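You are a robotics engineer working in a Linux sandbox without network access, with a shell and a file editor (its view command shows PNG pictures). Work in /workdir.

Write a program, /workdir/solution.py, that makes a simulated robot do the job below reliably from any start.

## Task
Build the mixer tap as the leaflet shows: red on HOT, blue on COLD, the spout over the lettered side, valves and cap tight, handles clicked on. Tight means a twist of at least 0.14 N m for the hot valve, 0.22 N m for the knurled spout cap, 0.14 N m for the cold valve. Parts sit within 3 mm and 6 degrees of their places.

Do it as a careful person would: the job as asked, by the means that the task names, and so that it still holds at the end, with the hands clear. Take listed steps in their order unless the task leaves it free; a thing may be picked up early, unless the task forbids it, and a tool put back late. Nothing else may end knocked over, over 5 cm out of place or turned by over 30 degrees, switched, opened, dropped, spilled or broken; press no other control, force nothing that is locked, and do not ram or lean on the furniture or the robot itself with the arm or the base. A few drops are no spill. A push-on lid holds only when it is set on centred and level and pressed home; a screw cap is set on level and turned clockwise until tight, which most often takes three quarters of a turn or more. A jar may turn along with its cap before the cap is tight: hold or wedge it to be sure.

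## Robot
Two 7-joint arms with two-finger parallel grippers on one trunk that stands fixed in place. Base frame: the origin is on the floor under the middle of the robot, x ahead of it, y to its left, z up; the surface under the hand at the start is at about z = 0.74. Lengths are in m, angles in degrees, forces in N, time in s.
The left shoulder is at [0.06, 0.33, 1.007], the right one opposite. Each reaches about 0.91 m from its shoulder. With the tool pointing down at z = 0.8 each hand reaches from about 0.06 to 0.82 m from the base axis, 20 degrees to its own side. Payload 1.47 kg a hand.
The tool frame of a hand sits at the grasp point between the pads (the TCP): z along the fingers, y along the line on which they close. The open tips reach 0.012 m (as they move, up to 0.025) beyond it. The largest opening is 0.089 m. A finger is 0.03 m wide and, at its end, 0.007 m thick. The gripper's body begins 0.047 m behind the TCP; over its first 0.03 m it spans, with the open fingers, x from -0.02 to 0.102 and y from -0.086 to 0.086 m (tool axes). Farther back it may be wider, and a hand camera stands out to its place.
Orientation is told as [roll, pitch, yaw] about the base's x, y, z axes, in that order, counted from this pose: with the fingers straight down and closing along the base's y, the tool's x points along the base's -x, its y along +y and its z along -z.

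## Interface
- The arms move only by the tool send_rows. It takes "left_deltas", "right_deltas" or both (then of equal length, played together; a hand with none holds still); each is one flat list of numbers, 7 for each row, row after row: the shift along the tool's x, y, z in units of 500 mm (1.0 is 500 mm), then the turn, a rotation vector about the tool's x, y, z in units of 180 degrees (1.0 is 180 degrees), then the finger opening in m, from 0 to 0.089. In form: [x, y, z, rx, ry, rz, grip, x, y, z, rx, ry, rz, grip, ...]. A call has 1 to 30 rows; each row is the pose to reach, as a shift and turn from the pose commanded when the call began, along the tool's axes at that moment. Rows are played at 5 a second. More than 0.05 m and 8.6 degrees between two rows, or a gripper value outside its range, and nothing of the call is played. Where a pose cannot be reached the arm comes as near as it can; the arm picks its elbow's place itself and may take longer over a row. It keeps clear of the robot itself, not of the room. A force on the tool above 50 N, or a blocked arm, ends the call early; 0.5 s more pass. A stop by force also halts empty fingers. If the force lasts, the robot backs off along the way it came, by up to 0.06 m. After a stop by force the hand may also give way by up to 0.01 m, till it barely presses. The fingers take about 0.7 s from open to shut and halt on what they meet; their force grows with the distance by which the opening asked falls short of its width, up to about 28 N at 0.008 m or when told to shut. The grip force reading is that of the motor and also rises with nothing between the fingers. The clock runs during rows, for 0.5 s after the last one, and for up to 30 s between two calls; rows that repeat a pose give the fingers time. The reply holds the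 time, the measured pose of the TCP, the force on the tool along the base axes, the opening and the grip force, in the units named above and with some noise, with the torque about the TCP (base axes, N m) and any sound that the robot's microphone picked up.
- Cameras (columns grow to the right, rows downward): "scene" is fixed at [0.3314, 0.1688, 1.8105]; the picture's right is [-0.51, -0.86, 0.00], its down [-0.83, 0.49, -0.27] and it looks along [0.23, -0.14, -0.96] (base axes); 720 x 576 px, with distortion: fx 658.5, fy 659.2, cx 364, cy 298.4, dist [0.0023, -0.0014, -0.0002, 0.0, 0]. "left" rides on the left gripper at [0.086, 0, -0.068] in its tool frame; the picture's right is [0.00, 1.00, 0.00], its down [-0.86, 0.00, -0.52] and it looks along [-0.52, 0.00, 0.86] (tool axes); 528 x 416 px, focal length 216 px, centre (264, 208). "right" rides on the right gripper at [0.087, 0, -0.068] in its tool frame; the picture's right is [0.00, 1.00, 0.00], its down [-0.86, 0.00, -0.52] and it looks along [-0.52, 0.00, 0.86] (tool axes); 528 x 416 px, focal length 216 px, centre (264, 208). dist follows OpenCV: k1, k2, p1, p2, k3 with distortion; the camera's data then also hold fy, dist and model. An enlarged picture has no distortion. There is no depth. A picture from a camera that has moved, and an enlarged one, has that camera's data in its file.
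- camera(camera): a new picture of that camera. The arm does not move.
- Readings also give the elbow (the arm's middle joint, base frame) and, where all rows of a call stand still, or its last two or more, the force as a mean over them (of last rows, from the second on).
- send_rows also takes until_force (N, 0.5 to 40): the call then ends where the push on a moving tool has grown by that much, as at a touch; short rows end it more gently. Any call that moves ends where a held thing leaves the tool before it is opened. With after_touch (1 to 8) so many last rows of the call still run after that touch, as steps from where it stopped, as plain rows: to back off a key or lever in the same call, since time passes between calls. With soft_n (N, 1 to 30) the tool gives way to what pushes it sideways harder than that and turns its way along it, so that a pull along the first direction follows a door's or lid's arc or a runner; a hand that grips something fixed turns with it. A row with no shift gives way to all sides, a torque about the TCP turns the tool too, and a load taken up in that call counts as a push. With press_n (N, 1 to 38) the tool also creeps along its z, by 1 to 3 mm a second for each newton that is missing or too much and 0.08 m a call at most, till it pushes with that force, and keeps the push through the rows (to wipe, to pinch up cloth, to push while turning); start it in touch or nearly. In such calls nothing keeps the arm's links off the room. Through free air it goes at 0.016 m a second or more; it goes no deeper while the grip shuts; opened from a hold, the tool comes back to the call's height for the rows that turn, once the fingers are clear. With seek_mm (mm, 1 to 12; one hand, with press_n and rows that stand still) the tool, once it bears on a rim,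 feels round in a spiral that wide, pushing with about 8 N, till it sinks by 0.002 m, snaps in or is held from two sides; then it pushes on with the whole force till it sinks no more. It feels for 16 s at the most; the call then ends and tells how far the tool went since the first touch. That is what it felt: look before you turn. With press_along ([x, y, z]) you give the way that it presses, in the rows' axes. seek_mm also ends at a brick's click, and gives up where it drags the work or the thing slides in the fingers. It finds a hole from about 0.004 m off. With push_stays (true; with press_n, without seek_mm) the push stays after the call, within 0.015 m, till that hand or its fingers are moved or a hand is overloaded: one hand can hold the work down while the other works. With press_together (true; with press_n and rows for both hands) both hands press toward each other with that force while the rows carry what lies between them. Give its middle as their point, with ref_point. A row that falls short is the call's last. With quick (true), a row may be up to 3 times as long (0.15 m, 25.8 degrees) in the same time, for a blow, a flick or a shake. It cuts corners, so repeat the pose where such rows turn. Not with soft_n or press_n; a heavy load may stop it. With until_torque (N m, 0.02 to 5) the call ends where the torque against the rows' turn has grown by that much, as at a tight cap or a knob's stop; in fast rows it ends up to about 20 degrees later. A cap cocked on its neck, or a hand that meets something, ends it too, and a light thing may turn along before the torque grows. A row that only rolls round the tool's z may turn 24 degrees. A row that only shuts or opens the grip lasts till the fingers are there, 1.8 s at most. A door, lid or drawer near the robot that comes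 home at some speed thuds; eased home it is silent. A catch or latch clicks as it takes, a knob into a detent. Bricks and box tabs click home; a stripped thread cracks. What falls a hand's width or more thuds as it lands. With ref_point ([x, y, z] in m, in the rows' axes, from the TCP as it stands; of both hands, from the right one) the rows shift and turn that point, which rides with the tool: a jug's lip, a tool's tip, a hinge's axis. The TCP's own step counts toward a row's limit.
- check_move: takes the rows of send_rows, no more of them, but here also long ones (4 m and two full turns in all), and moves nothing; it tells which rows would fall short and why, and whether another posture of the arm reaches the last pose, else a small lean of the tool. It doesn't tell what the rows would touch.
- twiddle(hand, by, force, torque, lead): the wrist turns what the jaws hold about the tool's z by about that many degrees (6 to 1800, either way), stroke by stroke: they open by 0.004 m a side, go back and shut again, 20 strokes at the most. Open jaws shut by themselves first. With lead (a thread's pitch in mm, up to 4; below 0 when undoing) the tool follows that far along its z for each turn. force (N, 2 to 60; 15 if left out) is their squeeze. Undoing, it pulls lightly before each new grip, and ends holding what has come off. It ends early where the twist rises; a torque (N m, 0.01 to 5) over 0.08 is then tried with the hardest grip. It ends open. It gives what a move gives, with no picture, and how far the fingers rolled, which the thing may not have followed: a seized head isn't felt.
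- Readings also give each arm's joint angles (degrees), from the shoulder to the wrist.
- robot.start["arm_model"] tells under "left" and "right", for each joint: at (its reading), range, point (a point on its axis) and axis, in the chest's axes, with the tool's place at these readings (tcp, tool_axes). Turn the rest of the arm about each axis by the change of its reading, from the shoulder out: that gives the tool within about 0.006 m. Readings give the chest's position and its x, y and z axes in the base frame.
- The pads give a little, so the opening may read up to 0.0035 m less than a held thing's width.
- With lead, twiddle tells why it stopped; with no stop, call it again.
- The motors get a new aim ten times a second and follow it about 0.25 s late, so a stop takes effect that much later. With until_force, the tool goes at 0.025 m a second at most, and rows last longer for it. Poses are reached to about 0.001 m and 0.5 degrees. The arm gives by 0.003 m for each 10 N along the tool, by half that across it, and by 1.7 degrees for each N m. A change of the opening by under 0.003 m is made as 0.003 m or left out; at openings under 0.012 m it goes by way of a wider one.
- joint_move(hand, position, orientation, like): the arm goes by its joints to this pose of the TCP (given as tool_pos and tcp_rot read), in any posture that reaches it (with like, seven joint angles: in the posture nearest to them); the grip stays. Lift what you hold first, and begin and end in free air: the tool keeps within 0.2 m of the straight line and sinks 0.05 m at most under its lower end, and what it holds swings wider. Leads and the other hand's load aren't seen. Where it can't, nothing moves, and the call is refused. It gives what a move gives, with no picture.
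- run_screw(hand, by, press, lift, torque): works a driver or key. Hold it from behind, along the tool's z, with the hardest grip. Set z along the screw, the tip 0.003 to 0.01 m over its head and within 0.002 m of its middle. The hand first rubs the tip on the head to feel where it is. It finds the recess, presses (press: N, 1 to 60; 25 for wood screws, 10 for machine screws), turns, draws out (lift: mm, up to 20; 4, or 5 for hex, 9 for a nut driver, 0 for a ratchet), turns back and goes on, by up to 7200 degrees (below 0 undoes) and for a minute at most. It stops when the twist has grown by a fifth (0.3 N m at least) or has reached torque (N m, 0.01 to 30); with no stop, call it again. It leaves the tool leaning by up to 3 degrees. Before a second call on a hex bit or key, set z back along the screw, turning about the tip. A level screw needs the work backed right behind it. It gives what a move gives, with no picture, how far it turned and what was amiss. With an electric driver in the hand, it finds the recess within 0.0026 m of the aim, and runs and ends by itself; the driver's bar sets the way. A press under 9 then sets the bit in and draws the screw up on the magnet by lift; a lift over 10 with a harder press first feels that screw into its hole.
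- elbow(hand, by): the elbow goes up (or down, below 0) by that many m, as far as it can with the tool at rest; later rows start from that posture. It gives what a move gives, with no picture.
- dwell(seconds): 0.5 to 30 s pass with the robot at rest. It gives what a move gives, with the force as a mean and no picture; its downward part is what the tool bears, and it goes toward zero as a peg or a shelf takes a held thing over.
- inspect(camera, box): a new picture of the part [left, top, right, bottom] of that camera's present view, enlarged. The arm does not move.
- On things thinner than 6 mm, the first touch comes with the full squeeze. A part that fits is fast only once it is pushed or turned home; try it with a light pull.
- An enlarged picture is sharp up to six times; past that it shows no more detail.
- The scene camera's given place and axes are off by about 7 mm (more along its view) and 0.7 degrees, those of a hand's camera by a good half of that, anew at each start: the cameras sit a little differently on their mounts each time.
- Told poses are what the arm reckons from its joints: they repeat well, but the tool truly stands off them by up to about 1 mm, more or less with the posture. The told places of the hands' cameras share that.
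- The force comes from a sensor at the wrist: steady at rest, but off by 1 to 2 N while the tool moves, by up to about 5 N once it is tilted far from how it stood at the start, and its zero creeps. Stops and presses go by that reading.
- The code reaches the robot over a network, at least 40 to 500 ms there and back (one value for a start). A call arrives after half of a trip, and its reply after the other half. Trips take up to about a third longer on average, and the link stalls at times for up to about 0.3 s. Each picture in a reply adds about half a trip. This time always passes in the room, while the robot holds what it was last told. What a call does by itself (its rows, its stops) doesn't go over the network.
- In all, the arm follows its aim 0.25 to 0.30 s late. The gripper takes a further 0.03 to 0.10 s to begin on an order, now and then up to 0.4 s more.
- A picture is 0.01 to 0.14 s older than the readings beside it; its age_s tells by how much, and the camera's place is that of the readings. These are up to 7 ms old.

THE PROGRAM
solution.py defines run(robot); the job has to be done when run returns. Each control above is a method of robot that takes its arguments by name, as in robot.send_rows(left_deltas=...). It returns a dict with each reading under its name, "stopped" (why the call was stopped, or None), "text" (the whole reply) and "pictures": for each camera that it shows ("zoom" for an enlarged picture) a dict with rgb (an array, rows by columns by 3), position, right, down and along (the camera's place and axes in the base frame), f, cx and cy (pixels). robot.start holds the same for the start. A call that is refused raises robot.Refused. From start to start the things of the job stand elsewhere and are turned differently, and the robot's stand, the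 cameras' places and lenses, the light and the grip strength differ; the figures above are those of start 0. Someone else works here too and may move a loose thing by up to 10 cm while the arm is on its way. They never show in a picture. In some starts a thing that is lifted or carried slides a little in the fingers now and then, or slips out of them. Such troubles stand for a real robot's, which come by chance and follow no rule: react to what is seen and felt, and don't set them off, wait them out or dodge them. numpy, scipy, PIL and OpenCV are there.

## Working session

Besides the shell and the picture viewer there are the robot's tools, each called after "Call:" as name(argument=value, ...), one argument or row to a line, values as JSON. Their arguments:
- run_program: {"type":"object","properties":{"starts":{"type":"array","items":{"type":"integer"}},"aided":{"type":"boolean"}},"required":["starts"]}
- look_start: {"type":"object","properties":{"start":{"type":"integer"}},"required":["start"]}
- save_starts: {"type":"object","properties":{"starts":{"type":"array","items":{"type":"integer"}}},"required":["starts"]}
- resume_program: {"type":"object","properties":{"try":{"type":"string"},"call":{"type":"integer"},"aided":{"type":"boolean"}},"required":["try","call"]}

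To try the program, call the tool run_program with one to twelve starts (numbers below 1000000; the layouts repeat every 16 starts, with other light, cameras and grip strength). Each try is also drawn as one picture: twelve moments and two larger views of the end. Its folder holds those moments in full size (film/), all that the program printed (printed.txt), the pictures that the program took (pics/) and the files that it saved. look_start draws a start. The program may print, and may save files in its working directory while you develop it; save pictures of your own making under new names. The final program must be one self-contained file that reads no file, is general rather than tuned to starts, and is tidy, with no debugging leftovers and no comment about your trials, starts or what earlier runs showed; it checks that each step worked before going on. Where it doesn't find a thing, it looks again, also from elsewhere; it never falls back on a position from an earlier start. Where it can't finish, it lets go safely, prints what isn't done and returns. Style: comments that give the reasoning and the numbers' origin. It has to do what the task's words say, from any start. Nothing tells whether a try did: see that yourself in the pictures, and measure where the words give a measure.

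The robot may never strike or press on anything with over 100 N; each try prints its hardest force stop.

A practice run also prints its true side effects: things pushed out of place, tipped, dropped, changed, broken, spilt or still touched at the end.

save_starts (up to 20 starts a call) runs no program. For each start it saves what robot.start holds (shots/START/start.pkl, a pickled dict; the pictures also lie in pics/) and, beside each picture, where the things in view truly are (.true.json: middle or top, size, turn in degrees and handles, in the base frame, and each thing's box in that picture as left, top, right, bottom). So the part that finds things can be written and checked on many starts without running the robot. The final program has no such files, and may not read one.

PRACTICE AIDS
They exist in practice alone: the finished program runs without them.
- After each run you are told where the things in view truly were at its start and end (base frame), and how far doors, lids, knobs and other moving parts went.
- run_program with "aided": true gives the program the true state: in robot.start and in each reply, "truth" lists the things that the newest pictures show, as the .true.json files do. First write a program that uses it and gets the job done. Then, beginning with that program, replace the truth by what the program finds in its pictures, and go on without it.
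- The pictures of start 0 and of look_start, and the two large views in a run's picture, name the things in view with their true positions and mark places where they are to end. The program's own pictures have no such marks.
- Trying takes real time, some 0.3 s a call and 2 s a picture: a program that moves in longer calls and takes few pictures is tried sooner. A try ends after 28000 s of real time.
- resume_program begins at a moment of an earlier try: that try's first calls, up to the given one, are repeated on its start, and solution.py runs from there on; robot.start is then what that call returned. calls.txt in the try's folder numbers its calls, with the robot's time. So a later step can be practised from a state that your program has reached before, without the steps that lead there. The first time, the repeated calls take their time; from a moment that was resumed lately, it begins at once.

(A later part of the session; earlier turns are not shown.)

```bash
cd /workdir; cat dev/src/a_geometry.py dev/src/b_models.py
```

```text
"""Build the mixer tap as its leaflet shows.

Every thing on the table has a small measured model: edges for the cameras and
solids for clearance.  The hand cameras are calibrated on the deck, each part is
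found by fitting its edges, and it is looked at again before it is gripped, in
the fingers, and after it is let go.  Lengths are in mm and angles in degrees;
metres appear only in the calls to the robot.  Poses are 4 x 4 matrices.
"""
import itertools

import cv2
import numpy as np
from scipy.spatial.transform import Rotation

TABLE = 740.0       # height of the table top, from the robot's description
UP = np.array([0.0, 0.0, 1.0])


class Trouble(Exception):
    """A step went wrong in a way that a fresh look and a new attempt may mend."""


# ------------------------------------------------------------------ geometry

def shift(x=0.0, y=0.0, z=0.0):
    pose = np.eye(4)
    pose[:3, 3] = x, y, z
    return pose


def turn(x=0.0, y=0.0, z=0.0):
    """The turn given by a rotation vector in degrees."""
    pose = np.eye(4)
    pose[:3, :3] = cv2.Rodrigues(np.radians([x, y, z], dtype=float))[0]
    return pose


def turn_of(pose):
    return Rotation.from_matrix(pose[:3, :3]).as_rotvec(degrees=True)


def inverse(pose):
    return shift(*(-pose[:3, 3] @ pose[:3, :3])) @ axes_of(pose).T


def axes_of(pose):
    axes = np.eye(4)
    axes[:3, :3] = pose[:3, :3]
    return axes


def apply(pose, points):
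    return np.asarray(points, float) @ pose[:3, :3].T + pose[:3, 3]


def length(vectors):
    return np.sqrt(np.einsum('...i,...i', vectors, vectors))


def unit(vectors):
    vectors = np.asarray(vectors, float)
    return vectors / np.maximum(length(vectors), 1e-9)[..., None]


def bearing(vector):
    return np.degrees(np.arctan2(vector[1], vector[0]))


def between(a, b):
    return np.degrees(np.arccos(np.clip(unit(a) @ unit(b), -1, 1)))


def wrapped(angle, period=360.0):
    return (angle + period / 2) % period - period / 2


def swing(a, b):
    """The shortest turn that takes direction a to direction b."""
    return turn(*(unit(np.cross(a, b)) * between(a, b)))


def grid(*ranges):
    return np.stack(np.meshgrid(*ranges, indexing='ij'), -1).reshape(-1, len(ranges))


def steps(half, step):
    count = int(round(half / step))
    return np.arange(-count, count + 1) * float(step)


class Shape:
    """Edges that a camera can see and solids that take up room, in a thing's own frame."""

    def __init__(self):
        self.points, self.tangents = np.zeros((0, 3)), np.zeros((0, 3))
        self.rods, self.balls, self.solids = [], [], []
        self.skin = np.zeros((0, 3))        # points on the solids, for clearance tests

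    def _edge(self, points, tangents):
        self.points = np.vstack([self.points, points])
        self.tangents = np.vstack([self.tangents, np.broadcast_to(tangents, points.shape)])

    def _solid(self, distance, skin):
        self.solids.append(distance)
        self.skin = np.vstack([self.skin, skin])
        self.middle = (self.skin.min(0) + self.skin.max(0)) / 2
        self.radius = length(self.skin - self.middle).max()

    @staticmethod
    def _spokes(count):
        angle = np.arange(count) * 2 * np.pi / count
        return np.c_[np.cos(angle), np.sin(angle), np.zeros(count)]

    def circles(self, *radius_height, at=(0, 0)):
        for radius, z in radius_height:
            spokes = self._spokes(int(16 + 1.3 * radius))
            self._edge(spokes * radius + [*at, z], np.cross(UP, spokes))
        return self

    def line(self, a, b, count):
        # The ends are left out, because corners are rounded.
        a, b = np.array(a, float), np.array(b, float)
        self._edge(np.linspace(a, b, count + 2)[1:-1], unit(b - a))
        return self

    def polygon(self, corners, count):
        for a, b in zip(corners, np.roll(corners, 1, axis=0)):
            self.line(a, b, count)
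        return self

    def rod(self, a, b, radius, count=7):
        """A round bar, of which the camera sees two outlines that depend on where it stands."""
        self.rods.append((np.linspace(a, b, count + 2)[1:-1], unit(np.subtract(b, a)), radius))
        return self

    def tube(self, inner, outer, low, high, at=(0, 0)):
        def distance(p):
            r = np.hypot(p[..., 0] - at[0], p[..., 1] - at[1])
            radial = np.maximum(r - outer, inner - r) if inner else r - outer
            axial = np.maximum(p[..., 2] - high, low - p[..., 2])
            return (np.hypot(np.maximum(radial, 0), np.maximum(axial, 0))
                    + np.minimum(np.maximum(radial, axial), 0))
        levels = np.linspace(low, high, int((high - low) / 12) + 2)
        self._solid(distance, np.vstack([self._spokes(18) * outer + [*at, z] for z in levels]))
        return self

    def box(self, low, high, pose=np.eye(4), pitch=12):
        low, high = np.minimum(low, high), np.maximum(low, high)
        back = inverse(pose)

        def distance(p):
            out = np.abs(apply(back, p) - (low + high) / 2) - (high - low) / 2
            return length(np.maximum(out, 0)) + np.minimum(out.max(-1), 0)
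        lattice = grid(*[np.linspace(a, b, int((b - a) / pitch) + 2) for a, b in zip(low, high)])
        self._solid(distance, apply(pose, lattice[((lattice == low) | (lattice == high)).any(1)]))
        return self

    def capsule(self, a, b, radius):
        a, b = np.array(a, float), np.array(b, float)

        def distance(p):
            along = np.clip((p - a) @ (b - a) / max((b - a) @ (b - a), 1e-9), 0, 1)
            return length(p - a - along[..., None] * (b - a)) - radius
        core = np.linspace(a, b, int(length(b - a) / 12) + 1 + bool((a != b).any()))
        rays = unit([r for r in grid(*[(-1, 0, 1)] * 3) if 0 < np.abs(r).sum() < 3])
        self._solid(distance, (core[:, None] + rays * radius).reshape(-1, 3))
        return self

    def add(self, other, pose):
        """Take in another shape that sits at a pose on this one."""
        back = inverse(pose)
        self._edge(apply(pose, other.points), other.tangents @ pose[:3, :3].T)
        self.rods += [(apply(pose, core), pose[:3, :3] @ axis, r) for core, axis, r in other.rods]
        self.balls += [(apply(pose, centre), r) for centre, r in other.balls]
        self._solid(lambda p: other.distance(apply(back, p)), apply(pose, other.skin))
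        return self

    def distance(self, points):
        return np.min([solid(points) for solid in self.solids], axis=0)

    def outline(self, eye):
        """Edge points and their tangents as seen from `eye`, hidden ones included."""
        points, tangents = [self.points], [self.tangents]
        for core, axis, radius in self.rods:
            out = eye - core[0] - axis * ((eye - core[0]) @ axis)
            ratio = min(radius / max(length(out), 1e-6), 1.0)
            for side in (-1, 1):
                across = side * np.cross(axis, unit(out)) * np.sqrt(1 - ratio ** 2)
                points.append(core + radius * (unit(out) * ratio + across))
                tangents.append(np.tile(axis, (len(core), 1)))
        for centre, radius in self.balls:
            spokes = apply(swing(UP, eye - centre), self._spokes(14))
            points.append(centre + spokes * radius)
            tangents.append(np.cross(unit(eye - centre), spokes))
        return np.vstack(points), np.vstack(tangents)


class Body:
    """A shape at a pose in the robot's base frame."""

    def __init__(self, shape, pose, name='', colour=None):
        self.shape, self.pose, self.name, self.colour = shape, pose, name, colour

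    @property
    def middle(self):
        return apply(self.pose, self.shape.middle)

    @property
    def tilt(self):
        return between(self.pose[:3, 2], UP)

    def at(self, pose):
        return Body(self.shape, pose, self.name, self.colour)

    def skin(self):
        return apply(self.pose, self.shape.skin)

    def distance(self, points, cap=30.0):
        """Signed distance of the points from this body, counted up to `cap`."""
        local = apply(inverse(self.pose), points)
        near = ((local > self.shape.skin.min(0) - cap)
                & (local < self.shape.skin.max(0) + cap)).all(-1)
        result = np.full(near.shape, cap)
        if near.any():
            result[near] = np.minimum(self.shape.distance(local[near]), cap)
        return result


def gap(body, others):
    """The least distance from a body to the table and to the other bodies."""
    skin = body.skin()
    least = skin[:, 2].min() - TABLE
    for other in others:
        if length(other.middle - body.middle) < other.shape.radius + body.shape.radius + 30:
            least = min(least, other.distance(skin).min())
    return least


# -------------------------------------------------------------------- models
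# All sizes were measured on enlarged pictures of the parts.  A part's origin is the
# middle of its foot and its z is its axis; the deck's x runs from HOT to COLD and
# its lettered side is towards -y.

FITTING = {'red': (-88.0, 15.0), 'blue': (88.0, 15.0), 'post': (0.0, 15.0)}
LABEL = {'red': np.array([-88.0, -38.0, 33.7]), 'blue': np.array([88.0, -38.0, 33.7])}
TRAY_FLOOR = 4.0


def rectangle(middle, half_x, half_y):
    return np.array([[-1, -1, 0], [1, -1, 0], [1, 1, 0], [-1, 1, 0]]) * [half_x, half_y, 0] + middle


def deck_shape():
    shape = Shape().box((-125, -60, 0), (125, 60, 33), pitch=20)
    for colour in LABEL:
        at = FITTING[colour]
        shape.polygon(rectangle(LABEL[colour], 22.2, 11.05), 14)
        shape.circles((14, 58), (12, 58), (10.75, 56.7), (15.5, 56.5), (15.5, 33), at=at)
        shape.rod((*at, 33), (*at, 56), 15.5)
        shape.tube(10.75, 15.5, 30, 56.5, at).tube(12, 14, 50, 58, at)
    at = FITTING['post']
    shape.circles((6.5, 108), (8, 95), (11, 92.7), (11, 41), (20, 41), (22, 39), at=at)
    shape.rod((*at, 41), (*at, 92), 11, 12).rod((*at, 95), (*at, 106), 8, 4)
    return shape.tube(0, 21, 33, 41, at).tube(0, 11, 41, 93, at).tube(0, 7.7, 93, 107, at)


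def valve_shape():
    shape = Shape().circles((8.8, 0), (3, 56))
    shape.rod((0, 0, 2), (0, 0, 16), 10.1).rod((0, 0, 34), (0, 0, 55), 4, 9)
    corners = np.array([apply(turn(z=60 * k), (0, 15.0, 0)) for k in range(6)])
    shape.polygon(corners + 16 * UP, 6).polygon(corners + 33 * UP, 6)
    for corner in corners:
        shape.line(corner + 16 * UP, corner + 33 * UP, 8)
    for k in range(3):      # three crossed slabs make the hexagon, 26 across its flats
        shape.box((-13, -7.5, 16), (13, 7.5, 33.5), turn(z=60 * k))
    return shape.tube(0, 9.7, 0.5, 16).tube(0, 4, 33, 55.5)


def handle_shape():
    shape = Shape().circles((9, 28), (10.9, 0)).rod((0, 0, 0), (0, 0, 16), 10.9, 5)
    for k in range(4):
        root, neck, ball = (apply(turn(z=90 * k), (r, 0, 18.2)) for r in (10.5, 17.5, 22.6))
        shape.rod(root, neck, 4.2, 3).capsule(root, neck, 4.2).capsule(ball, ball, 5.85)
        shape.balls.append((ball, 5.85))
    return shape.tube(0, 10.9, 0, 26).tube(0, 9, 26, 28)


def spout_shape():
    """The neck runs along +x."""
    shape = Shape().circles((19, 45), (13, 45), (11.5, 43.5), (19, 0))
    shape.rod((0, 0, 0), (0, 0, 45), 19, 10).tube(11.5, 19, 0, 44.5)
    neck = [(x, 0, z) for x, z in ((24, 24), (36, 24), (72, 58), (110, 58), (116, 50), (116, 38))]
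    for a, b in zip(neck, neck[1:]):
        shape.capsule(a, b, 8.9)
        if length(np.subtract(a, b)) > 11:
            shape.rod(a, b, 8.9, int(length(np.subtract(a, b)) / 4))
    shape.circles((10.4, 21.5), (10.4, 35.6), at=(116, 0)).tube(0, 10.4, 21.5, 35.6, (116, 0))
    return shape.rod((116, 0, 21), (116, 0, 36), 10.4, 4)


def tray_shape():
    shape = Shape().box((-150, -140, 0), (150, 140, TRAY_FLOOR), pitch=100)
    for side in (-1, 1):
        shape.box((side * 150, -140, 0), (side * 145, 140, 14), pitch=100)
        shape.box((-150, side * 140, 0), (150, side * 135, 14), pitch=100)
    return shape.polygon(rectangle((0, 0, 14), 149, 139), 24)


def leaflet_shape():
    """An A3 card on a stand that leans back along +x from its lower edge."""
    lean = shift(z=6) @ turn(y=30)
    shape = Shape().box((0, -210, -6), (4, 210, 297), lean, pitch=100)
    corners = [(0, -210, 0), (0, 210, 0), (0, 210, 297), (0, -210, 297)]
    return shape.polygon(apply(lean, corners), 30)


SHAPES = {
    'deck': deck_shape(), 'valve': valve_shape(), 'handle': handle_shape(),
    'spout': spout_shape(), 'tray': tray_shape(), 'leaflet': leaflet_shape(),
    'base ring': Shape().circles((23, 12), (16.2, 12), (26, 9), (26, 0), (16.2, 1.5))
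                        .tube(16.2, 26, 0, 9).tube(16.2, 23, 9, 12),
    'glide ring': Shape().circles((19, 9), (11.6, 8), (19, 0), (11.6, 1)).tube(11.6, 19, 0, 9),
    'shroud': Shape().circles((5.1, 36), (19, 34.2), (20.5, 0)).rod((0, 0, 0), (0, 0, 30), 20.5, 9)
                     .tube(17, 20.5, 0, 31).tube(5.1, 19, 31, 34.2).tube(5.1, 8, 34, 36),
    'cap': Shape().circles((19, 16.8), (19, 0)).rod((0, 0, 1), (0, 0, 16), 19, 6)
                  .tube(0, 18.8, 0, 16.8).tube(0, 12, 16, 20.5).tube(0, 4, 20, 23),
    'collar': Shape().circles((15, 9.8), (10.9, 8.8), (15, 0)).tube(10.9, 15, 0, 9.8),
}


def tip_reach(width):
    """How far the finger tips stand beyond the tool point.  The fingers swing on links of
    55 mm, which gives the 12 mm (open) to 25 mm of the robot's description."""
    return np.sqrt(55 ** 2 - (width / 2 - 9) ** 2) - 30


def hand_shape(width, camera):
    """The gripper at an opening, with its camera (a pose in the tool's frame) and the wrist."""
    shape, half, tip = Shape(), width / 2, tip_reach(width)
    for side in (-1, 1):
        shape.box((-15, side * half, tip - 46), (15, side * (half + 7), tip), pitch=4)
        shape.box((-9, side * (half + 7), tip - 46), (9, side * (half + 14), tip - 7), pitch=7)
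        shape.box((-14, side * half, tip - 62), (14, side * (half + 20), tip - 40), pitch=9)
        shape.box((-8, side * half, -90), (8, side * (half + 42), tip - 58))
    shape.box((-22, -52, -85), (22, 52, -47), pitch=9)
    shape.box((-38, -55, -160), (38, 55, -85), pitch=20)
    shape.box((-60, -18, -128), (-30, 18, -76))
    shape.box((-17, -17, -26), (17, 17, 12), camera, pitch=9)
    return shape.tube(0, 48, -300, -160)
```

```bash
cd /workdir; cat dev/src/c_vision.py dev/src/d_arm.py
```

```text
# -------------------------------------------------------------------- vision

# Priors of a fit, as standard deviations of shifts (mm) and turns (degrees) in x, y, z.
STANDING = (20, 20, 0.02, 0.02, 0.02, 20)       # rests flat on a known surface
LEANING = (20, 20, 2, 6, 6, 20)                 # rests on it in some other way


class View:
    """A hand camera's picture.  Its pose includes the arm's present camera calibration."""

    def __init__(self, picture, arm):
        self.arm, self.rgb = arm, picture['rgb']
        self.focal = float(picture['f'])
        self.centre = np.array([picture['cx'], picture['cy']]) - 0.5    # pixel 0 spans 0 to 1
        self.told = camera_pose(picture)
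        self.hand = Body(arm.shape(arm.width), arm.pose)
        self.maps = {}

    @property
    def pose(self):
        return self.told @ self.arm.correction

    def project(self, points):
        """Pixel positions of points, and the size of a pixel there."""
        local = apply(inverse(self.pose), points)
        depth = np.maximum(local[..., 2], 1.0)
        return local[..., :2] * (self.focal / depth)[..., None] + self.centre, depth / self.focal

    def ground(self, pixels, height):
        """Where the rays through these pixels meet a level plane."""
        pixels = np.asarray(pixels, float)
        rays = np.concatenate([(pixels - self.centre) / self.focal,
                               np.ones_like(pixels[..., :1])], -1) @ self.pose[:3, :3].T
        eye = self.pose[:3, 3]
        return eye + rays * ((height - eye[2]) / np.minimum(rays[..., 2], -1e-3))[..., None]

    def inside(self, pixels, margin=3):
        return ((pixels > margin) & (pixels < np.array(self.rgb.shape[1::-1]) - 1 - margin)).all(-1)

    def tone(self):
        # The square root evens out the contrast of edges in light and in shade.
        if 'tone' not in self.maps:
            self.maps['tone'] = np.sqrt(self.rgb.astype(np.float32))
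        return self.maps['tone']

    def directions(self, blur):
        """Edge directions as (cos, sin) of twice the angle: length 1 at a clear edge, 0 on
        plain ground.  `blur` (pixels) is how far off an edge still counts."""
        blur = 2 ** (round(2 * np.log2(max(blur, 0.7))) / 2)
        if blur not in self.maps:
            smooth = cv2.GaussianBlur(self.tone(), (0, 0), max(0.6, 0.6 * blur))
            gx, gy = (cv2.Sobel(smooth, cv2.CV_32F, *order) / 8 for order in ((1, 0), (0, 1)))
            xx, yy, xy = (cv2.GaussianBlur((a * b).sum(2), (0, 0), 0.6 * blur)
                          for a, b in ((gx, gx), (gy, gy), (gx, gy)))
            # Grain and the wood's figure set the floor under which a gradient is no edge.
            total = xx + yy + 5 * np.median(xx + yy) + (0.1 / max(1.0, 0.6 * blur)) ** 2
            self.maps[blur] = np.dstack([(xx - yy) / total, 2 * xy / total])
        return self.maps[blur]

    def mask(self, colour):
        """1 where the picture has that colour.  The bounds keep out wood, brass and teal."""
        if colour not in self.maps:
            r, g, b = np.moveaxis(cv2.GaussianBlur(self.rgb, (0, 0), 0.8).astype(np.float32), 2, 0)
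            if colour == 'red':
                found = (r > 1.6 * g + 12) & (r - g > 4 * (g - b))
            else:
                found = (b > 1.25 * r + 12) & (b - g > 0.3 * (b - r))
            self.maps[colour] = found.astype(np.float32)
        return self.maps[colour]

    def unhidden(self, points, bodies, near=0.0):
        """Which points have a free line of sight, tested in steps along it from `near` on."""
        eye = self.pose[:3, 3]
        along = np.r_[1:6, 6:20:2, 20:130:5]
        rays = points[:, None] + unit(eye - points)[:, None] * along[along > near][:, None]
        free = np.ones(len(points), bool)
        for body in bodies:
            free &= (body.distance(rays, cap=1.0) > -0.25).all(1)
        return free

    def past_hand(self, points):
        """Which points the gripper leaves in view, with 1 mm to spare."""
        if 'hand' not in self.maps:
            eye = self.pose[:3, 3]
            cells = grid(np.arange(0, self.rgb.shape[0], 4), np.arange(0, self.rgb.shape[1], 4))
            rays = unit(np.c_[(cells[:, ::-1] - self.centre) / self.focal, np.ones(len(cells))])
            rays = rays @ self.pose[:3, :3].T
            depth = np.full(len(cells), 45.0)       # start beyond the camera's own housing
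            going = np.ones(len(cells), bool)
            for _ in range(24):                     # each ray strides by its distance to the hand
                room = self.hand.distance(eye + rays[going] * depth[going, None]) - 1
                depth[going] += np.maximum(room, 0)
                going[going] = (room > 0.2) & (depth[going] < 170)
            depth[depth >= 170] = 1e4
            self.maps['hand'] = depth.reshape(-(-self.rgb.shape[0] // 4), -1).astype(np.float32)
        pixels = self.project(points)[0]
        reach = look_up(self.maps['hand'], pixels / 4, cv2.INTER_NEAREST, cv2.BORDER_REPLICATE)
        return reach > length(points - self.pose[:3, 3]) - 3

    def edges(self, body, others=()):
        """The body's edge points that this view should show, with their tangents."""
        points, tangents = body.shape.outline(apply(inverse(body.pose), self.pose[:3, 3]))
        points, tangents = apply(body.pose, points), tangents @ body.pose[:3, :3].T
        shown = self.unhidden(points, [body, *others])
        return points[shown], tangents[shown]

    def normals(self, points, tangents):
        along = unit(self.project(points + 0.2 * tangents)[0] - self.project(points)[0])
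        return np.stack([-along[..., 1], along[..., 0]], -1)

    def shows(self, points):
        return self.inside(self.project(points)[0]) & self.past_hand(points)


def camera_pose(picture):
    pose = shift(*(np.array(picture['position']) * 1000))
    axes = np.array([picture['right'], picture['down'], picture['along']]).T
    pose[:3, :3] = Rotation.from_matrix(axes).as_matrix()
    return pose


def look_up(image, pixels, how=cv2.INTER_LINEAR, border=cv2.BORDER_CONSTANT):
    flat = pixels.reshape(-1, 2).astype(np.float32)
    padded = np.resize(flat, (len(flat) // 1024 + 1, 1024, 2))     # remap wants a picture
    values = cv2.remap(image, padded, None, how, borderMode=border)
    return values.reshape(-1, *image.shape[2:])[:len(flat)].reshape(pixels.shape[:-1] + image.shape[2:])


def support(body, views, offsets, tolerance, others=()):
    """For each offset of the body, how well the pictures bear out its edges: about 0.7 to 0.9
    where it is, under 0.4 elsewhere.  A few edge points in view are not enough."""
    total, count, expected = np.zeros(len(offsets)), np.zeros(len(offsets)), 1.0
    for view in views:
        points, tangents = view.edges(body, others)
        if not len(points):
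            continue
        expected = max(expected, len(points))
        normal = view.normals(points, tangents)
        wanted = np.c_[normal[:, 0] ** 2 - normal[:, 1] ** 2, 2 * normal[:, 0] * normal[:, 1]]
        directions = view.directions(tolerance / view.project(body.middle)[1])
        moved = points + offsets[:, None]
        shown = view.shows(moved)
        found = (look_up(directions, view.project(moved)[0]) * wanted).sum(-1)
        total += (found * shown).sum(1)
        count += shown.sum(1)
    return total / np.maximum(count, min(0.6 * expected, 60))


def tint(body, views, others=()):
    """The share of a coloured part's coloured surface that shows its colour."""
    skin = body.shape.skin
    if body.name == 'valve':
        skin = skin[np.hypot(skin[:, 0], skin[:, 1]) > 12]
    points = apply(body.pose, body.shape.middle + 0.8 * (skin - body.shape.middle))
    values = []
    for view in views:
        shown = view.shows(points) & view.unhidden(points, others)
        values.extend(look_up(view.mask(body.colour), view.project(points[shown])[0]))
    return np.mean(values) if values else 0.0


def match_edges(view, points, tangents, reach):
    """For each point the best edge within `reach` mm across its tangent: how far off it lies
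    (mm), how that changes as the point moves, and how much it is to be trusted."""
    pixels, size = view.project(points)
    normal = view.normals(points, tangents)
    span = max(reach / np.median(size), 2.0)
    offsets = steps(span + 1, 0.5)
    if 'fine' not in view.maps:
        view.maps['fine'] = cv2.GaussianBlur(view.tone(), (0, 0), 1.0)
    profile = look_up(view.maps['fine'], pixels[:, None] + normal[:, None] * offsets[:, None],
                      cv2.INTER_CUBIC, cv2.BORDER_REPLICATE)
    slope = length(profile[:, 2:] - profile[:, :-2])
    before, here, after = slope[:, :-2], slope[:, 1:-1], slope[:, 2:]
    merit = here * (here > before) * (here >= after) * np.exp(-1.5 * (offsets[2:-2] / span) ** 2)
    best = np.arange(len(points)), merit.argmax(1)
    bend = np.minimum(before[best] - 2 * here[best] + after[best], -1e-6)
    off = offsets[2:-2][best[1]] + np.clip(0.25 * (before[best] - after[best]) / bend, -0.5, 0.5)
    across = np.c_[normal, -(normal * (pixels - view.centre)).sum(1) / view.focal]
    trust = np.minimum(here[best] / 0.6, 1) * (merit[best] > 0.12)
    # Neighbouring points share their errors, so each counts for less than its 0.3 pixels.
    return off * size, across @ view.pose[:3, :3].T, trust / np.maximum(1.4 * size, 0.2) ** 2


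def fit(body, views, reaches, prior, others=(), frame=np.eye(4), calibrate=None):
    """Move the body onto the edges in the views, by robust least squares over shrinking
    `reaches`.  `prior` is along the axes of `frame`.  With `calibrate`, the mounting of that
    arm's camera is solved for too."""
    body = body.at(body.pose)
    # The cameras sit off by some 4 mm (more along their view) and 0.4 degrees.
    spread = np.r_[prior, (5, 5, 9, 0.5, 0.5, 0.5) if calibrate else [1e-6] * 6]
    moved = np.zeros(12)
    for reach in reaches:
        pivot = shift(*body.middle) @ axes_of(frame)
        rows, offs, weights = [np.zeros((0, 12))], [[]], [[]]
        for view in views:
            points, tangents = view.edges(body, others)
            shown = view.shows(points)
            if shown.sum() < 6:
                continue
            off, across, weight = match_edges(view, points[shown], tangents[shown], reach)
            columns = []
            for base, sign in ((pivot, 1), (view.pose, -1)):
                local, push = apply(inverse(base), points[shown]), sign * across @ base[:3, :3]
                columns += [push, np.radians(np.cross(local, push))]
            rows.append(np.hstack(columns))
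            offs.append(off)
            weights.append(weight)
        rows, offs, weights = np.vstack(rows), np.concatenate(offs), np.concatenate(weights)
        step = np.zeros(12)
        for scale in (reach, reach / 2, reach / 4, reach / 4):
            robust = weights / (1 + ((rows @ step - offs) / scale) ** 2)
            step = np.linalg.solve(rows.T @ (rows * robust[:, None]) + np.diag(spread ** -2.0),
                                   rows.T @ (robust * offs) - moved / spread ** 2)
        moved += step
        body.pose = pivot @ shift(*step[:3]) @ turn(*step[3:6]) @ inverse(pivot) @ body.pose
        if calibrate:
            calibrate.correction = calibrate.correction @ shift(*step[6:9]) @ turn(*step[9:])
    return body


# ---------------------------------------------------------------------- arms

DOWN = np.diag([-1.0, 1.0, -1.0, 1.0])      # the tool's axes at roll, pitch and yaw 0
OPEN = 89.0
SHUT = 0.0


def tool_pose(position, yaw, lean=(0.0, 0.0)):
    """The tool at a yaw, then leant by a level rotation vector."""
    return shift(*position) @ turn(*lean) @ turn(z=yaw) @ DOWN


def yaw_and_lean(pose):
    lean = swing(-UP, pose[:3, 2])
    return bearing(-(lean.T @ pose)[:3, 0]), turn_of(lean)[:2]


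class Arm:
    def __init__(self, robot, side):
        self.robot, self.side = robot, side
        self.sign = 1 if side == 'left' else -1
        model, chest = robot.start['arm_model'][side], robot.start['chest position']
        self.shoulder = (np.array(model['point'][1]) + chest) * 1000
        self.reply = robot.start
        self.grip = OPEN
        self.picture = robot.start['pictures'][side]
        self.mount = inverse(self.pose) @ camera_pose(self.picture)
        self.correction = np.eye(4)
        self.shapes = {}

    def read(self, name):
        return np.array(self.reply[f'{self.side}_{name}'])

    @property
    def pose(self):
        pose = shift(*(self.read('tool_pos') * 1000))
        pose[:3, :3] = Rotation.from_euler('xyz', self.read('tcp_rot'), degrees=True).as_matrix()
        return pose @ DOWN

    @property
    def width(self):
        return float(self.read('gripper_width')) * 1000

    def shape(self, width):
        width = int(round(width))
        if width not in self.shapes:
            self.shapes[width] = hand_shape(width, self.mount)
        return self.shapes[width]

    def posture(self, pose):
        """With the elbow up: the reach to spare (mm), the wrist's bend, and the last joint's
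        angle from the middle of its range.  From the arm's model: upper arm 298, forearm 351,
        then 76 across and 247 along the tool."""
        axis = pose[:3, 2]
        out = pose[:3, 3] - 247 * axis - self.shoulder
        out = out - 76 * unit(out - axis * (out @ axis))
        span = length(out)
        dip = np.arccos(np.clip((351 ** 2 + span ** 2 - 298 ** 2) / (2 * 351 * span), -1, 1))
        dip += np.radians(13)       # the forearm is cranked by 77 mm in 343
        under = unit(unit(out) * unit(out)[2] - UP)
        forearm = unit(out) * np.cos(dip) + under * np.sin(dip)
        return 649 - span, between(forearm, axis), bearing(forearm @ pose[:3, :3])

    def ease(self, pose):
        """How comfortably the arm takes this pose: below 0 it can't, 1 is as good as any."""
        spare, bend, roll = self.posture(pose)
        return min((spare - 3) / 40, (bend - 22) / 20, (160 - abs(roll)) / 35, 1.0)

    def send(self, poses, grips=None, **options):
        """Play rows through these poses, 30 to a call; returns why it stopped, if it did.
        Rows are reckoned from the measured pose, which makes up for the arm's lag."""
        grips = grips or [self.grip] * len(poses)
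        for first in range(0, len(poses), 30):
            back, rows = inverse(self.pose), []
            for pose, self.grip in zip(poses[first:first + 30], grips[first:]):
                step = back @ pose
                rows += [*(step[:3, 3] / 500), *(turn_of(step) / 180), self.grip / 1000]
            self.reply = self.robot.send_rows(
                **{f'{self.side}_deltas': [float(value) for value in rows]}, **options)
            if self.reply['stopped']:
                return self.reply['stopped']
        return None

    def way(self, start, goal, stride=35.0):
        """Poses along the straight way to the goal.  The yaw goes the way round on which the
        camera never points at the shoulder, for there the last joint meets its end."""
        ends = []
        for pose in (start, goal):
            yaw, lean = yaw_and_lean(pose)
            nominal = bearing(pose[:3, 3] - self.shoulder) + 180 * self.sign + self.posture(pose)[2]
            ends.append(np.r_[pose[:3, 3], nominal + wrapped(yaw - nominal), lean])
        change = ends[1] - ends[0]
        # Rows may differ by 50 mm and 8.6 degrees; the first also makes up a tracking error.
        count = int(max(length(change[:3]) / stride, length(change[3:]) / 7.5)) + 1
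        return [tool_pose(v[:3], v[3], v[4:]) for v in np.linspace(*ends, count + 1)[1:]]

    def error(self, goal):
        step = inverse(self.pose) @ goal
        return length(step[:3, 3]), length(turn_of(step))

    def through(self, goals, stride):
        poses = [self.pose]
        for goal in goals:
            if length((goal - poses[-1])[:3]).max() > 0.002:
                poses += self.way(poses[-1], goal, stride)
        return poses[1:] + poses[-1:]

    def move(self, *goals, stride=40.0):
        """Go through the goals in straight lines."""
        for ahead in (goals, goals[-1:]):
            stopped = self.send(self.through(ahead, stride))
            miss, twist = self.error(goals[-1])
            if stopped or miss > 40 or twist > 10:
                break
            if miss < 6 and twist < 3:
                return
        raise Trouble(f'the {self.side} arm {stopped or "fell short"}')

    def feel(self, *goals, force=5.0):
        """Go slowly through the goals till something pushes back; returns the mm still to go."""
        self.send(self.through(goals, 4.5), until_force=force)
        return self.error(goals[-1])[0]

    def set_grip(self, width):
        self.grip = float(np.clip(width, SHUT, OPEN))
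        self.send([self.pose] * 2)

    @property
    def twisted(self):
        """Rows let the elbow wander.  With it up, the third joint is near 0; far from there
        the first three joints soon meet their ends."""
        return abs(self.read('joint angles')[2]) > 70

    def untwist(self, goal):
        """Go by the joints to an upright pose in free air, with the elbow up."""
        azimuth = bearing(goal[:3, 3] - self.shoulder)
        like = [-self.sign * azimuth, 10, 0, 100, 0, 80, self.sign * self.posture(goal)[2]]
        angles = Rotation.from_matrix((goal @ DOWN)[:3, :3]).as_euler('xyz', degrees=True)
        self.reply = self.robot.joint_move(hand=self.side, position=(goal[:3, 3] / 1000).tolist(),
                                           orientation=angles.tolist(), like=[float(a) for a in like])

    def aim(self, point, yaw, distance, slant=None):
        """The tool pose from which the camera looks straight at a point, `slant` degrees off
        the vertical; left out, the tool stays upright."""
        pose = tool_pose((0, 0, 0), yaw)
        if slant is not None:
            pose = pose @ turn(y=between(self.mount[:3, 2], UP) - slant)
        return shift(*(point - apply(pose @ self.mount, distance * UP))) @ pose

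    def view(self, points=None):
        """A picture enlarged to hold the points; the sharpest it gets is 6 times."""
        size = np.array(self.picture['rgb'].shape[1::-1], float)
        low, high = np.zeros(2), size
        if points is not None:
            local = apply(inverse(self.pose @ self.mount @ self.correction), points)
            pixels = local[:, :2] / np.maximum(local[:, 2:], 1) * self.picture['f']
            pixels = np.clip(pixels + (self.picture['cx'], self.picture['cy']), 0, size)
            box = size * np.clip((np.ptp(pixels, axis=0) / size).max(), 1 / 6, 1)
            low = np.clip((pixels.min(0) + pixels.max(0) - box) / 2, 0, size - box)
            high = low + box
        reply = self.robot.inspect(camera=self.side, box=[int(round(v)) for v in (*low, *high)])
        return View(reply['pictures']['zoom'], self)
```

```bash
cd /workdir; cat dev/src/e_plan.py dev/src/f_bench.py
```

```text
# ------------------------------------------------------------------ planning

# Where the pads take a part: its width there, and from where to where along its axis.
WAIST = {'base ring': (52, 0, 9), 'glide ring': (38, 0, 9), 'shroud': (41, 8, 30),
         'cap': (38, 1, 17), 'spout': (38, 12, 44), 'handle': (57, 14, 22), 'valve': (26, 17, 33)}
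# The turn about its axis after which a part looks the same; the others are round.
PERIOD = {'valve': 60, 'handle': 90, 'spout': 360}


class Hold:
    """A way to grip a part: the tool's pose in the part's frame, and the width between the pads."""

    def __init__(self, pose, width, spare=7.0):
        self.pose, self.width, self.spare = pose, width, spare

    @property
    def opening(self):
        return self.width + 2 * self.spare


def space_at(points, others, cap=30.0):
    """The distance of each point from the table and from the bodies."""
    return np.min([points[..., 2] - TABLE, *(body.distance(points, cap) for body in others)], axis=0)


def hold_for(part, axes, width, span, spare, lowest, others):
    """The hold with these tool axes that has most of the span between the pads.  The finger
    tips keep 2 mm off all that is near, and stay above the height `lowest` on the part."""
    across, deep = grid(steps(12, 2), np.arange(-3.5, 24)).T        # the span's middle on the pad
    origins = np.mean(span) * UP - np.c_[across, 0 * deep, tip_reach(width) - deep] @ axes[:3, :3].T
    sides = np.array([0, spare, spare + 7]) + width / 2
    tips = grid(steps(15, 7.5), np.r_[sides, -sides], [tip_reach(width)]) @ axes[:3, :3].T
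    along = np.linspace(-0.5, 0.5, 17)[:, None] * np.ptp(span)
    # Seen along the closing line, the span is a stroke that crosses the pad.
    inside = (np.abs(across + along * axes[2, 0]) < 14.5) & (deep - along * axes[2, 2] > 1)
    worth = inside.mean(0) - 0.012 * np.abs(across) - 0.004 * np.abs(deep - 9)
    usable = (worth > 0.3) & (origins[:, 2] + tips[:, 2].min() > lowest)
    origins, worth = origins[usable], worth[usable]
    points = apply(part.pose, origins[:, None] + tips)
    worth += 0.06 * np.minimum(space_at(points + 4 * UP, others, 6.0).min(1), 5.0)
    worth[space_at(points, others, 6.0).min(1) < 1.7] = 0
    if worth.any():
        return Hold(shift(*origins[worth.argmax()]) @ axes, width, spare)
    return None


def holds(part, lean, spare, stood, others):
    """Holds with the pads beside the part's axis and the tool leant about the line on which
    they close.  `stood` says that the part is to be set down on its foot."""
    width, *span = WAIST[part.name]
    lowest = 1.7 if stood else -np.inf
    others = [body for body in others if body.distance(part.middle[None], 90.0) < 90]
    if part.tilt < 30:
        spins = {'valve': np.arange(0, 360, 60), 'handle': np.arange(0, 360, 90),
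                 'spout': (0, 180)}.get(part.name, np.arange(0, 360, 15))
        frames = [turn(z=spin) for spin in spins]
        if part.name == 'valve':
            lowest = 16.0       # its thread sinks 13 mm into the seat
    else:
        up = part.pose[2, :3]
        side = unit(np.cross(UP, up))
        frames = [np.eye(4), np.eye(4)]
        for frame, y in zip(frames, (side, -side)):
            frame[:3, :3] = np.c_[np.cross(y, up), y, up]
        if part.name == 'valve':
            width = 30
    found = (hold_for(part, frame @ turn(y=lean) @ DOWN, width, span, spare, lowest, others)
             for frame in frames)
    return [hold for hold in found if hold]


def room(arm, tool, widths, others):
    """How well the hand fits at a pose: 0 is no more than just, 1 is ample.  The finger tips
    are meant to come near the floor, so the wider margin is asked of a hand raised by 6 mm."""
    ease = arm.ease(tool), arm.ease(shift(z=35) @ tool) + 0.05
    if min(ease) < 0:
        return min(ease)
    low = min(gap(Body(arm.shape(width), tool), others) for width in widths)
    if low < 0.8:
        return (low - 0.8) / 10
    raised = gap(Body(arm.shape(max(widths)), shift(z=6) @ tool), others)
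    return min(*ease, (low - 0.8) / 0.8, (raised - 0.8) / 6.5, 1.0)


def route(arm, goal, others, held=None):
    """The lowest way up, across and down to the goal on which the hand and its load stay
    clear; failing that, one by way of the free air in front of the shoulder."""
    start, hand = arm.pose, arm.shape(max(arm.width, arm.grip))

    def clearance(pose):
        least = gap(Body(hand, pose), others)
        return min(least, gap(held.at(pose @ inverse(start) @ held.pose), others)) if held else least

    wanted = min(15.0, clearance(start) + 3, clearance(goal) + 3)
    for detour in (False, True):
        for rise in (0, 15, 30, 50, 75, 100, 140):
            level = max(start[2, 3], goal[2, 3]) + rise
            corners = [shift(z=level - pose[2, 3]) @ pose for pose in (start, goal)]
            if detour:
                middle = (corners[0][:3, 3] + corners[1][:3, 3]) / 2
                out = unit((middle - arm.shoulder) * (1, 1, 0))
                middle[:2] = (arm.shoulder + 450 * out)[:2]
                corners.insert(1, tool_pose(middle, bearing(out) + 180))
            poses = [p for a, b in zip(corners, corners[1:]) for p in arm.way(a, b, 20)]
            if (all(arm.ease(pose) > -0.1 for pose in poses[:-1])
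                    and all(clearance(pose) > wanted - 4 for pose in poses[::-1])):
                return corners + [goal]
    raise Trouble(f'no free way for the {arm.side} arm')

# --------------------------------------------------------------------- bench

def surround(body, margin=8.0):
    """The corners of a box round the body."""
    skin = body.shape.skin
    return apply(body.pose, grid(*zip(skin.min(0) - margin, skin.max(0) + margin)))


def merit(body, views, others=()):
    return support(body, views, np.zeros((1, 3)), 0.8, others)[0]


def search(bodies, views, offsets, tolerance, others=()):
    """The best of these bodies at the best of these offsets."""
    scores = np.array([support(body, views, offsets, tolerance, others) for body in bodies])
    which, where = np.unravel_index(scores.argmax(), scores.shape)
    return bodies[which].at(shift(*offsets[where]) @ bodies[which].pose)


def spun(body):
    """The body in the turns about its axis that the cameras can tell apart."""
    period = PERIOD.get(body.name, 0) if body.name != 'spout' else 0
    return [body.at(body.pose @ turn(z=spin)) for spin in np.arange(0, max(period, 1), 10)]


class Bench:
    """The two arms, and what is known to be on the table."""

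    def __init__(self, robot):
        self.robot = robot
        self.left, self.right = Arm(robot, 'left'), Arm(robot, 'right')
        self.deck = None
        self.fixtures = []      # trays, their collars, the leaflet
        self.loose = []         # parts that are not on the deck yet
        self.fitted = []        # parts on the deck, with poses in its frame

    def others(self, *but):
        return [body for body in (self.deck, *self.fixtures, *self.loose)
                if body and body not in but]

    def floor(self, point):
        """The height of the table or tray under a point."""
        for tray in self.fixtures:
            if tray.name == 'tray' and (np.abs(apply(inverse(tray.pose), point)[:2]) < (150, 140)).all():
                return TABLE + TRAY_FLOOR
        return TABLE

    def site(self, fitting, height=0.0):
        return self.deck.pose @ shift(*FITTING[fitting], height)

    def mount(self, part):
        """From now on the part counts as a piece of the deck."""
        self.loose.remove(part)
        self.fitted.append(part.at(inverse(self.deck.pose) @ part.pose))
        self.deck.shape = deck_shape()
        for piece in self.fitted:
            self.deck.shape.add(piece.shape, piece.pose)

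    def park(self, arm):
        """High over its own side of the table, out of the other arm's way."""
        place = np.array([510.0, 520 * arm.sign, 1000])
        goal = tool_pose(place, bearing(place - arm.shoulder) + 180)
        if arm.error(goal)[0] > 10:
            self.rise(arm)
            arm.untwist(goal)

    def rise(self, arm):
        """Up and back into the free air, where a move by the joints may swing wide."""
        out = (arm.pose[:3, 3] - arm.shoulder) * (1, 1, 0)
        place = arm.shoulder * (1, 1, 0) + unit(out) * np.clip(length(out), 430, 520)
        place[2] = max(arm.pose[2, 3], 970)
        arm.move(*route(arm, tool_pose(place, yaw_and_lean(arm.pose)[0]), self.others()))

    def travel(self, arm, goal, held=None):
        """Take the hand to a pose, and with it the part that it holds."""
        self.park(self.right if arm is self.left else self.left)
        if arm.twisted and not held:
            self.rise(arm)
            arm.untwist(tool_pose(arm.pose[:3, 3], bearing(arm.pose[:3, 3] - arm.shoulder) + 180))
        carried = held and inverse(arm.pose) @ held.pose
        try:
            arm.move(*route(arm, goal, self.others(held), held))
        finally:
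            if held:
                held.pose = arm.pose @ carried

    def look_at_deck(self, arm, yaw, distance):
        """One picture of the whole deck and one of each fitting."""
        yaw = bearing(self.deck.middle - arm.shoulder) + yaw * arm.sign
        self.travel(arm, arm.aim(self.deck.middle, yaw, distance))
        return [arm.view(surround(self.deck))] + [
            arm.view(apply(self.site(fitting), grid((-30, 30), (-30, 30), (33, top))))
            for fitting, top in (('red', 70), ('post', 110), ('blue', 70))]
```

```bash
cd /workdir; cat dev/src/g_job.py
```

```text
# ------------------------------------------------------------------ handling

class Plan:
    def __init__(self, score, arm=None, hold=None, goal=None):
        self.score, self.arm, self.hold, self.goal = score, arm, hold, goal


class Handler(Bench):
    """Picks parts up and sets them down."""

    def plan(self, arm, part, goals, leans, stood=True, allowed=lambda tool: True):
        """The hold that leaves most room both where the part is and at one of the goals.
        Among equals, the one with the least turning of the wrist."""
        others, picks = self.others(part), []
        if length(part.middle - arm.shoulder) > 850 or arm.sign * part.middle[1] < -230:
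            return Plan(0.0)

        def turning(a, b):
            return 1 - abs(arm.posture(a)[2] - arm.posture(b)[2]) / 1500

        for lean, (spare, worth) in itertools.product(leans, ((7.0, 1.0), (3.5, 0.6))):
            for hold in holds(part, lean, spare, stood, others):
                tool = part.pose @ hold.pose
                score = room(arm, tool, (hold.width, hold.opening), others) * worth
                picks.append((score * turning(arm.pose, tool), hold))
        best = Plan(0.0)
        for score, hold in sorted(picks, key=lambda pick: -pick[0]):
            if score <= best.score + 0.02:
                break
            ends = [(turning(part.pose @ hold.pose, goal @ hold.pose), arm.ease(goal @ hold.pose), goal)
                    for goal in goals if allowed(goal @ hold.pose)]
            for worth, ease, goal in sorted(ends, key=lambda end: -end[0] * end[1]):
                if min(score, ease * worth) <= best.score + 0.02:
                    break
                there = room(arm, goal @ hold.pose, (hold.width, hold.width + 12), others) * worth
                if min(score, there) > best.score:
                    best = Plan(min(score, there), arm, hold, goal)
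        return best

    def free_spots(self, part):
        """Places on the bare table in front of the robot that suit the left hand."""
        spots = grid(np.arange(370, 500, 40), np.arange(-100, 260, 50), [TABLE + 8])
        space = np.min([other.distance(spots, cap=110.0) for other in self.others(part)], axis=0)
        ease = np.array([self.left.ease(tool_pose(spot + 20 * UP, 180)) for spot in spots])
        worth = np.minimum(space / 110, ease)
        return [shift(*spots[k, :2], TABLE) for k in np.argsort(-worth)[:6] if worth[k] > 0.7 * worth.max()]

    def sight(self, arm, part):
        """Find the part again near where it was, in a close picture from where the hand is."""
        view, others = arm.view(surround(part, 16)), self.others(part)
        found = search(spun(part), [view], grid(steps(12, 1.5), steps(12, 1.5), [0]), 1.5, others)
        resting = STANDING if part.tilt < 4 else LEANING
        found = fit(found, [view], (3, 2, 1, 0.7), resting, others)
        if merit(found, [view], others) < 0.4:
            raise Trouble(f'the {part.name} is not where it was')
        part.pose = found.pose

    def in_hand(self, arm, part, view):
        """Measure how the part sits in the fingers, where it may have slid or swung."""
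        if arm.width < WAIST[part.name][0] - 6:
            raise Trouble(f'the {part.name} is not in the fingers')
        pivot = shift(*part.middle) @ axes_of(arm.pose)
        swung = [part.at(pivot @ turn(y=angle) @ inverse(pivot) @ part.pose) for angle in steps(12, 6)]
        offsets = grid(steps(6, 1.5), [0], steps(9, 1.5)) @ arm.pose[:3, :3].T
        fits = [fit(start, [view], (2, 1.5, 1, 0.7), (2, 1, 2, 1, 4, 4), frame=arm.pose)
                for start in (part, search(swung, [view], offsets, 1.5))]
        scores = [merit(fits[0], [view]) + 0.03, merit(fits[1], [view])]
        if max(scores) < 0.4:
            raise Trouble(f'the {part.name} sits badly in the fingers')
        part.pose = fits[np.argmax(scores)].pose

    def pick(self, arm, part, hold):
        arm.grip = hold.opening
        self.travel(arm, shift(z=50) @ part.pose @ hold.pose)
        before = part.pose
        self.sight(arm, part)
        period = PERIOD.get(part.name, 1e-6)
        spin = turn_of(inverse(before) @ part.pose)[2]
        part.pose = part.pose @ turn(z=wrapped(spin, period) - spin)
        tool = part.pose @ hold.pose
        if arm.feel(shift(z=40) @ tool, tool) > 2.5:
            raise Trouble(f'the fingers met something beside the {part.name}')
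        arm.set_grip(SHUT)
        if abs(arm.width - hold.width) > 5:
            raise Trouble(f'the fingers missed the {part.name}')
        self.carry(arm, part, shift(z=18) @ arm.pose)

    def carry(self, arm, part, goal):
        carried = inverse(arm.pose) @ part.pose
        arm.move(goal, stride=10)
        part.pose = arm.pose @ carried

    def tool_for(self, arm, part, goal):
        return goal @ inverse(part.pose) @ arm.pose

    def let_go(self, arm, part, rise=50):
        arm.set_grip(arm.width + 12)
        arm.move(shift(z=rise) @ arm.pose, stride=15)

    def set_down(self, arm, part, goal):
        self.travel(arm, shift(z=15) @ self.tool_for(arm, part, goal), part)
        self.in_hand(arm, part, arm.view(surround(part)))
        tool = self.tool_for(arm, part, goal)
        carried = inverse(arm.pose) @ part.pose
        short = arm.feel(shift(z=8) @ tool, shift(z=-4) @ tool, force=3) - 4
        part.pose = arm.pose @ carried
        if short > 3:
            raise Trouble(f'something is under the {part.name}')
        self.let_go(arm, part)
        part.pose = shift(*(part.pose - goal)[:2, 3]) @ goal

    def relay(self, part):
        """Move a part to where, and to how, the left hand can take it from straight above."""
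        spots, turns = self.free_spots(part), [turn(z=yaw) for yaw in range(0, 360, 20)]
        # The spout's nozzle hangs 21.5 mm over its foot, 107 mm beyond the foot's edge.
        rest = shift(x=19) @ turn(y=11.3) @ shift(x=-19) if part.name == 'spout' else np.eye(4)
        goals = [spot @ yaw @ rest for spot in spots for yaw in turns]
        arms = self.left, self.right
        if part.tilt < 30:
            tries = [(goals, (0,), True), (goals, (-12, 12, -24, 24), True)]
        else:
            # Lying across the left arm's line of reach, it can be stood up from either side.
            level = swing(part.pose[:3, 2], part.pose[:3, 2] * (1, 1, 0)) @ axes_of(part.pose)
            lying = turn(z=-bearing(level[:3, 2])) @ level @ shift(*-part.shape.middle)
            lying = shift(z=WAIST[part.name][0] / 2) @ lying
            across = [spot @ turn(z=bearing(spot[:3, 3] - self.left.shoulder) + yaw) @ lying
                      for spot in spots for yaw in (90, -90)]
            tries = [(goals, (-35, -30, -25, 25, 30, 35, -60, -55, 55, 60), True),
                     (across, (0, -15, 15), False)]
        best = Plan(0.0)
        for goals, leans, stood in tries:
            for arm in arms:
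                best = max(best, self.plan(arm, part, goals, leans, stood), key=lambda plan: plan.score)
            if best.score > 0.3:
                break
        if not best.arm:
            raise Trouble(f'no way to grip the {part.name}')
        self.pick(best.arm, part, best.hold)
        self.set_down(best.arm, part, best.goal)

    def offer(self, part, fitting, goal, entry):
        """Bring the held part over its fitting, line it up by sight and lower it to a touch."""
        arm = self.left
        self.travel(arm, shift(z=entry + 14) @ self.tool_for(arm, part, goal), part)
        mouth = apply(self.site(fitting), grid((-24, 24), (-24, 24), (max(33, goal[2, 3] - TABLE - 15),)))
        view = arm.view(np.vstack([surround(part), mouth]))
        self.in_hand(arm, part, view)
        seen = fit(self.deck, [view], (3, 2, 1, 0.7), (20, 20, 0.02, 0.02, 0.02, 0.1), [part])
        if merit(seen, [view], [part]) < 0.4:
            raise Trouble('the deck is not where it was')
        goal = seen.pose @ inverse(self.deck.pose) @ goal
        self.deck.pose = seen.pose
        tool = self.tool_for(arm, part, goal)
        carried = inverse(arm.pose) @ part.pose
        arm.feel(shift(z=entry + 6) @ tool, shift(z=-2) @ tool)
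        part.pose = arm.pose @ carried
        return goal

    def sweep(self, part, fitting, height):
        """The widest range of tool yaws, lowest and highest, in which the hand can turn on a
        fitting with its tips at a height."""
        arm, width = self.left, WAIST[part.name][0]
        place = self.site(fitting, height + tip_reach(width))[:3, 3]
        yaws = bearing(place - arm.shoulder) + 180 + steps(135, 15)
        hands = (Body(arm.shape(width + 10), shift(z=8) @ tool_pose(place, yaw)) for yaw in yaws)
        free = [gap(hand, self.others(part)) > 6 for hand in hands]
        runs = [[yaw for yaw, _ in run] for clear, run in
                itertools.groupby(zip(yaws, free), key=lambda pair: pair[1]) if clear]
        widest = max(runs, key=len, default=[])
        if len(widest) < 6:
            raise Trouble(f'no room to turn the {part.name}')
        return widest[0], widest[-1]

    def screw(self, part, fitting, height, tight):
        """Turn the held part clockwise, stroke by stroke, till it takes more than `tight` N m."""
        arm, width = self.left, WAIST[part.name][0]
        low, high = self.sweep(part, fitting, height)
        place = self.site(fitting, height + tip_reach(width))[:3, 3]
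        period, zeros, turned = PERIOD.get(part.name, 15), [], 0.0

        def yaw():
            return (low + high) / 2 + wrapped(yaw_and_lean(arm.pose)[0] - (low + high) / 2)

        def wind(by, pace, **options):
            # The tool follows the thread's lead of 1.5 mm a turn.
            angles = np.linspace(0, by, int(abs(by) / pace) + 2)[1:]
            return arm.send([arm.pose @ turn(z=a) @ shift(z=a / 240) for a in angles], **options)

        def regrip():
            back = (high - yaw() + 3) // period * period
            arm.set_grip(width + 10)
            zeros.append(arm.read('torque')[2])
            start = tool_pose(place, yaw())
            turns = [start @ turn(z=-a) for a in np.linspace(0, back, int(back / 22) + 2)]
            arm.send(turns + turns[-1:] * 2)
            zeros.append(arm.read('torque')[2])
            arm.set_grip(SHUT)

        while turned < 1800:
            before = yaw()
            press = {'press_n': 4} if turned < 180 else {}
            stopped = before > low + 10 and wind(before - low, 12, until_torque=0.6 * tight, **press)
            turned += before - yaw()
            print('turned', turned)
            if stopped:
                break
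            regrip()
        else:
            raise Trouble(f'the {part.name} does not take the thread')
        if yaw() < low + 45 or not zeros:
            regrip()
        wind(40, 1.5, until_torque=1.15 * tight)
        twists = []
        for _ in range(STEPS):
            wind(2, 2)
            twists.append(arm.read('torque')[2] - np.mean(zeros))
            print('twist', round(yaw(), 1), round(twists[-1], 3), arm.width)
            if twists[-1] > UPTO:
                break
```

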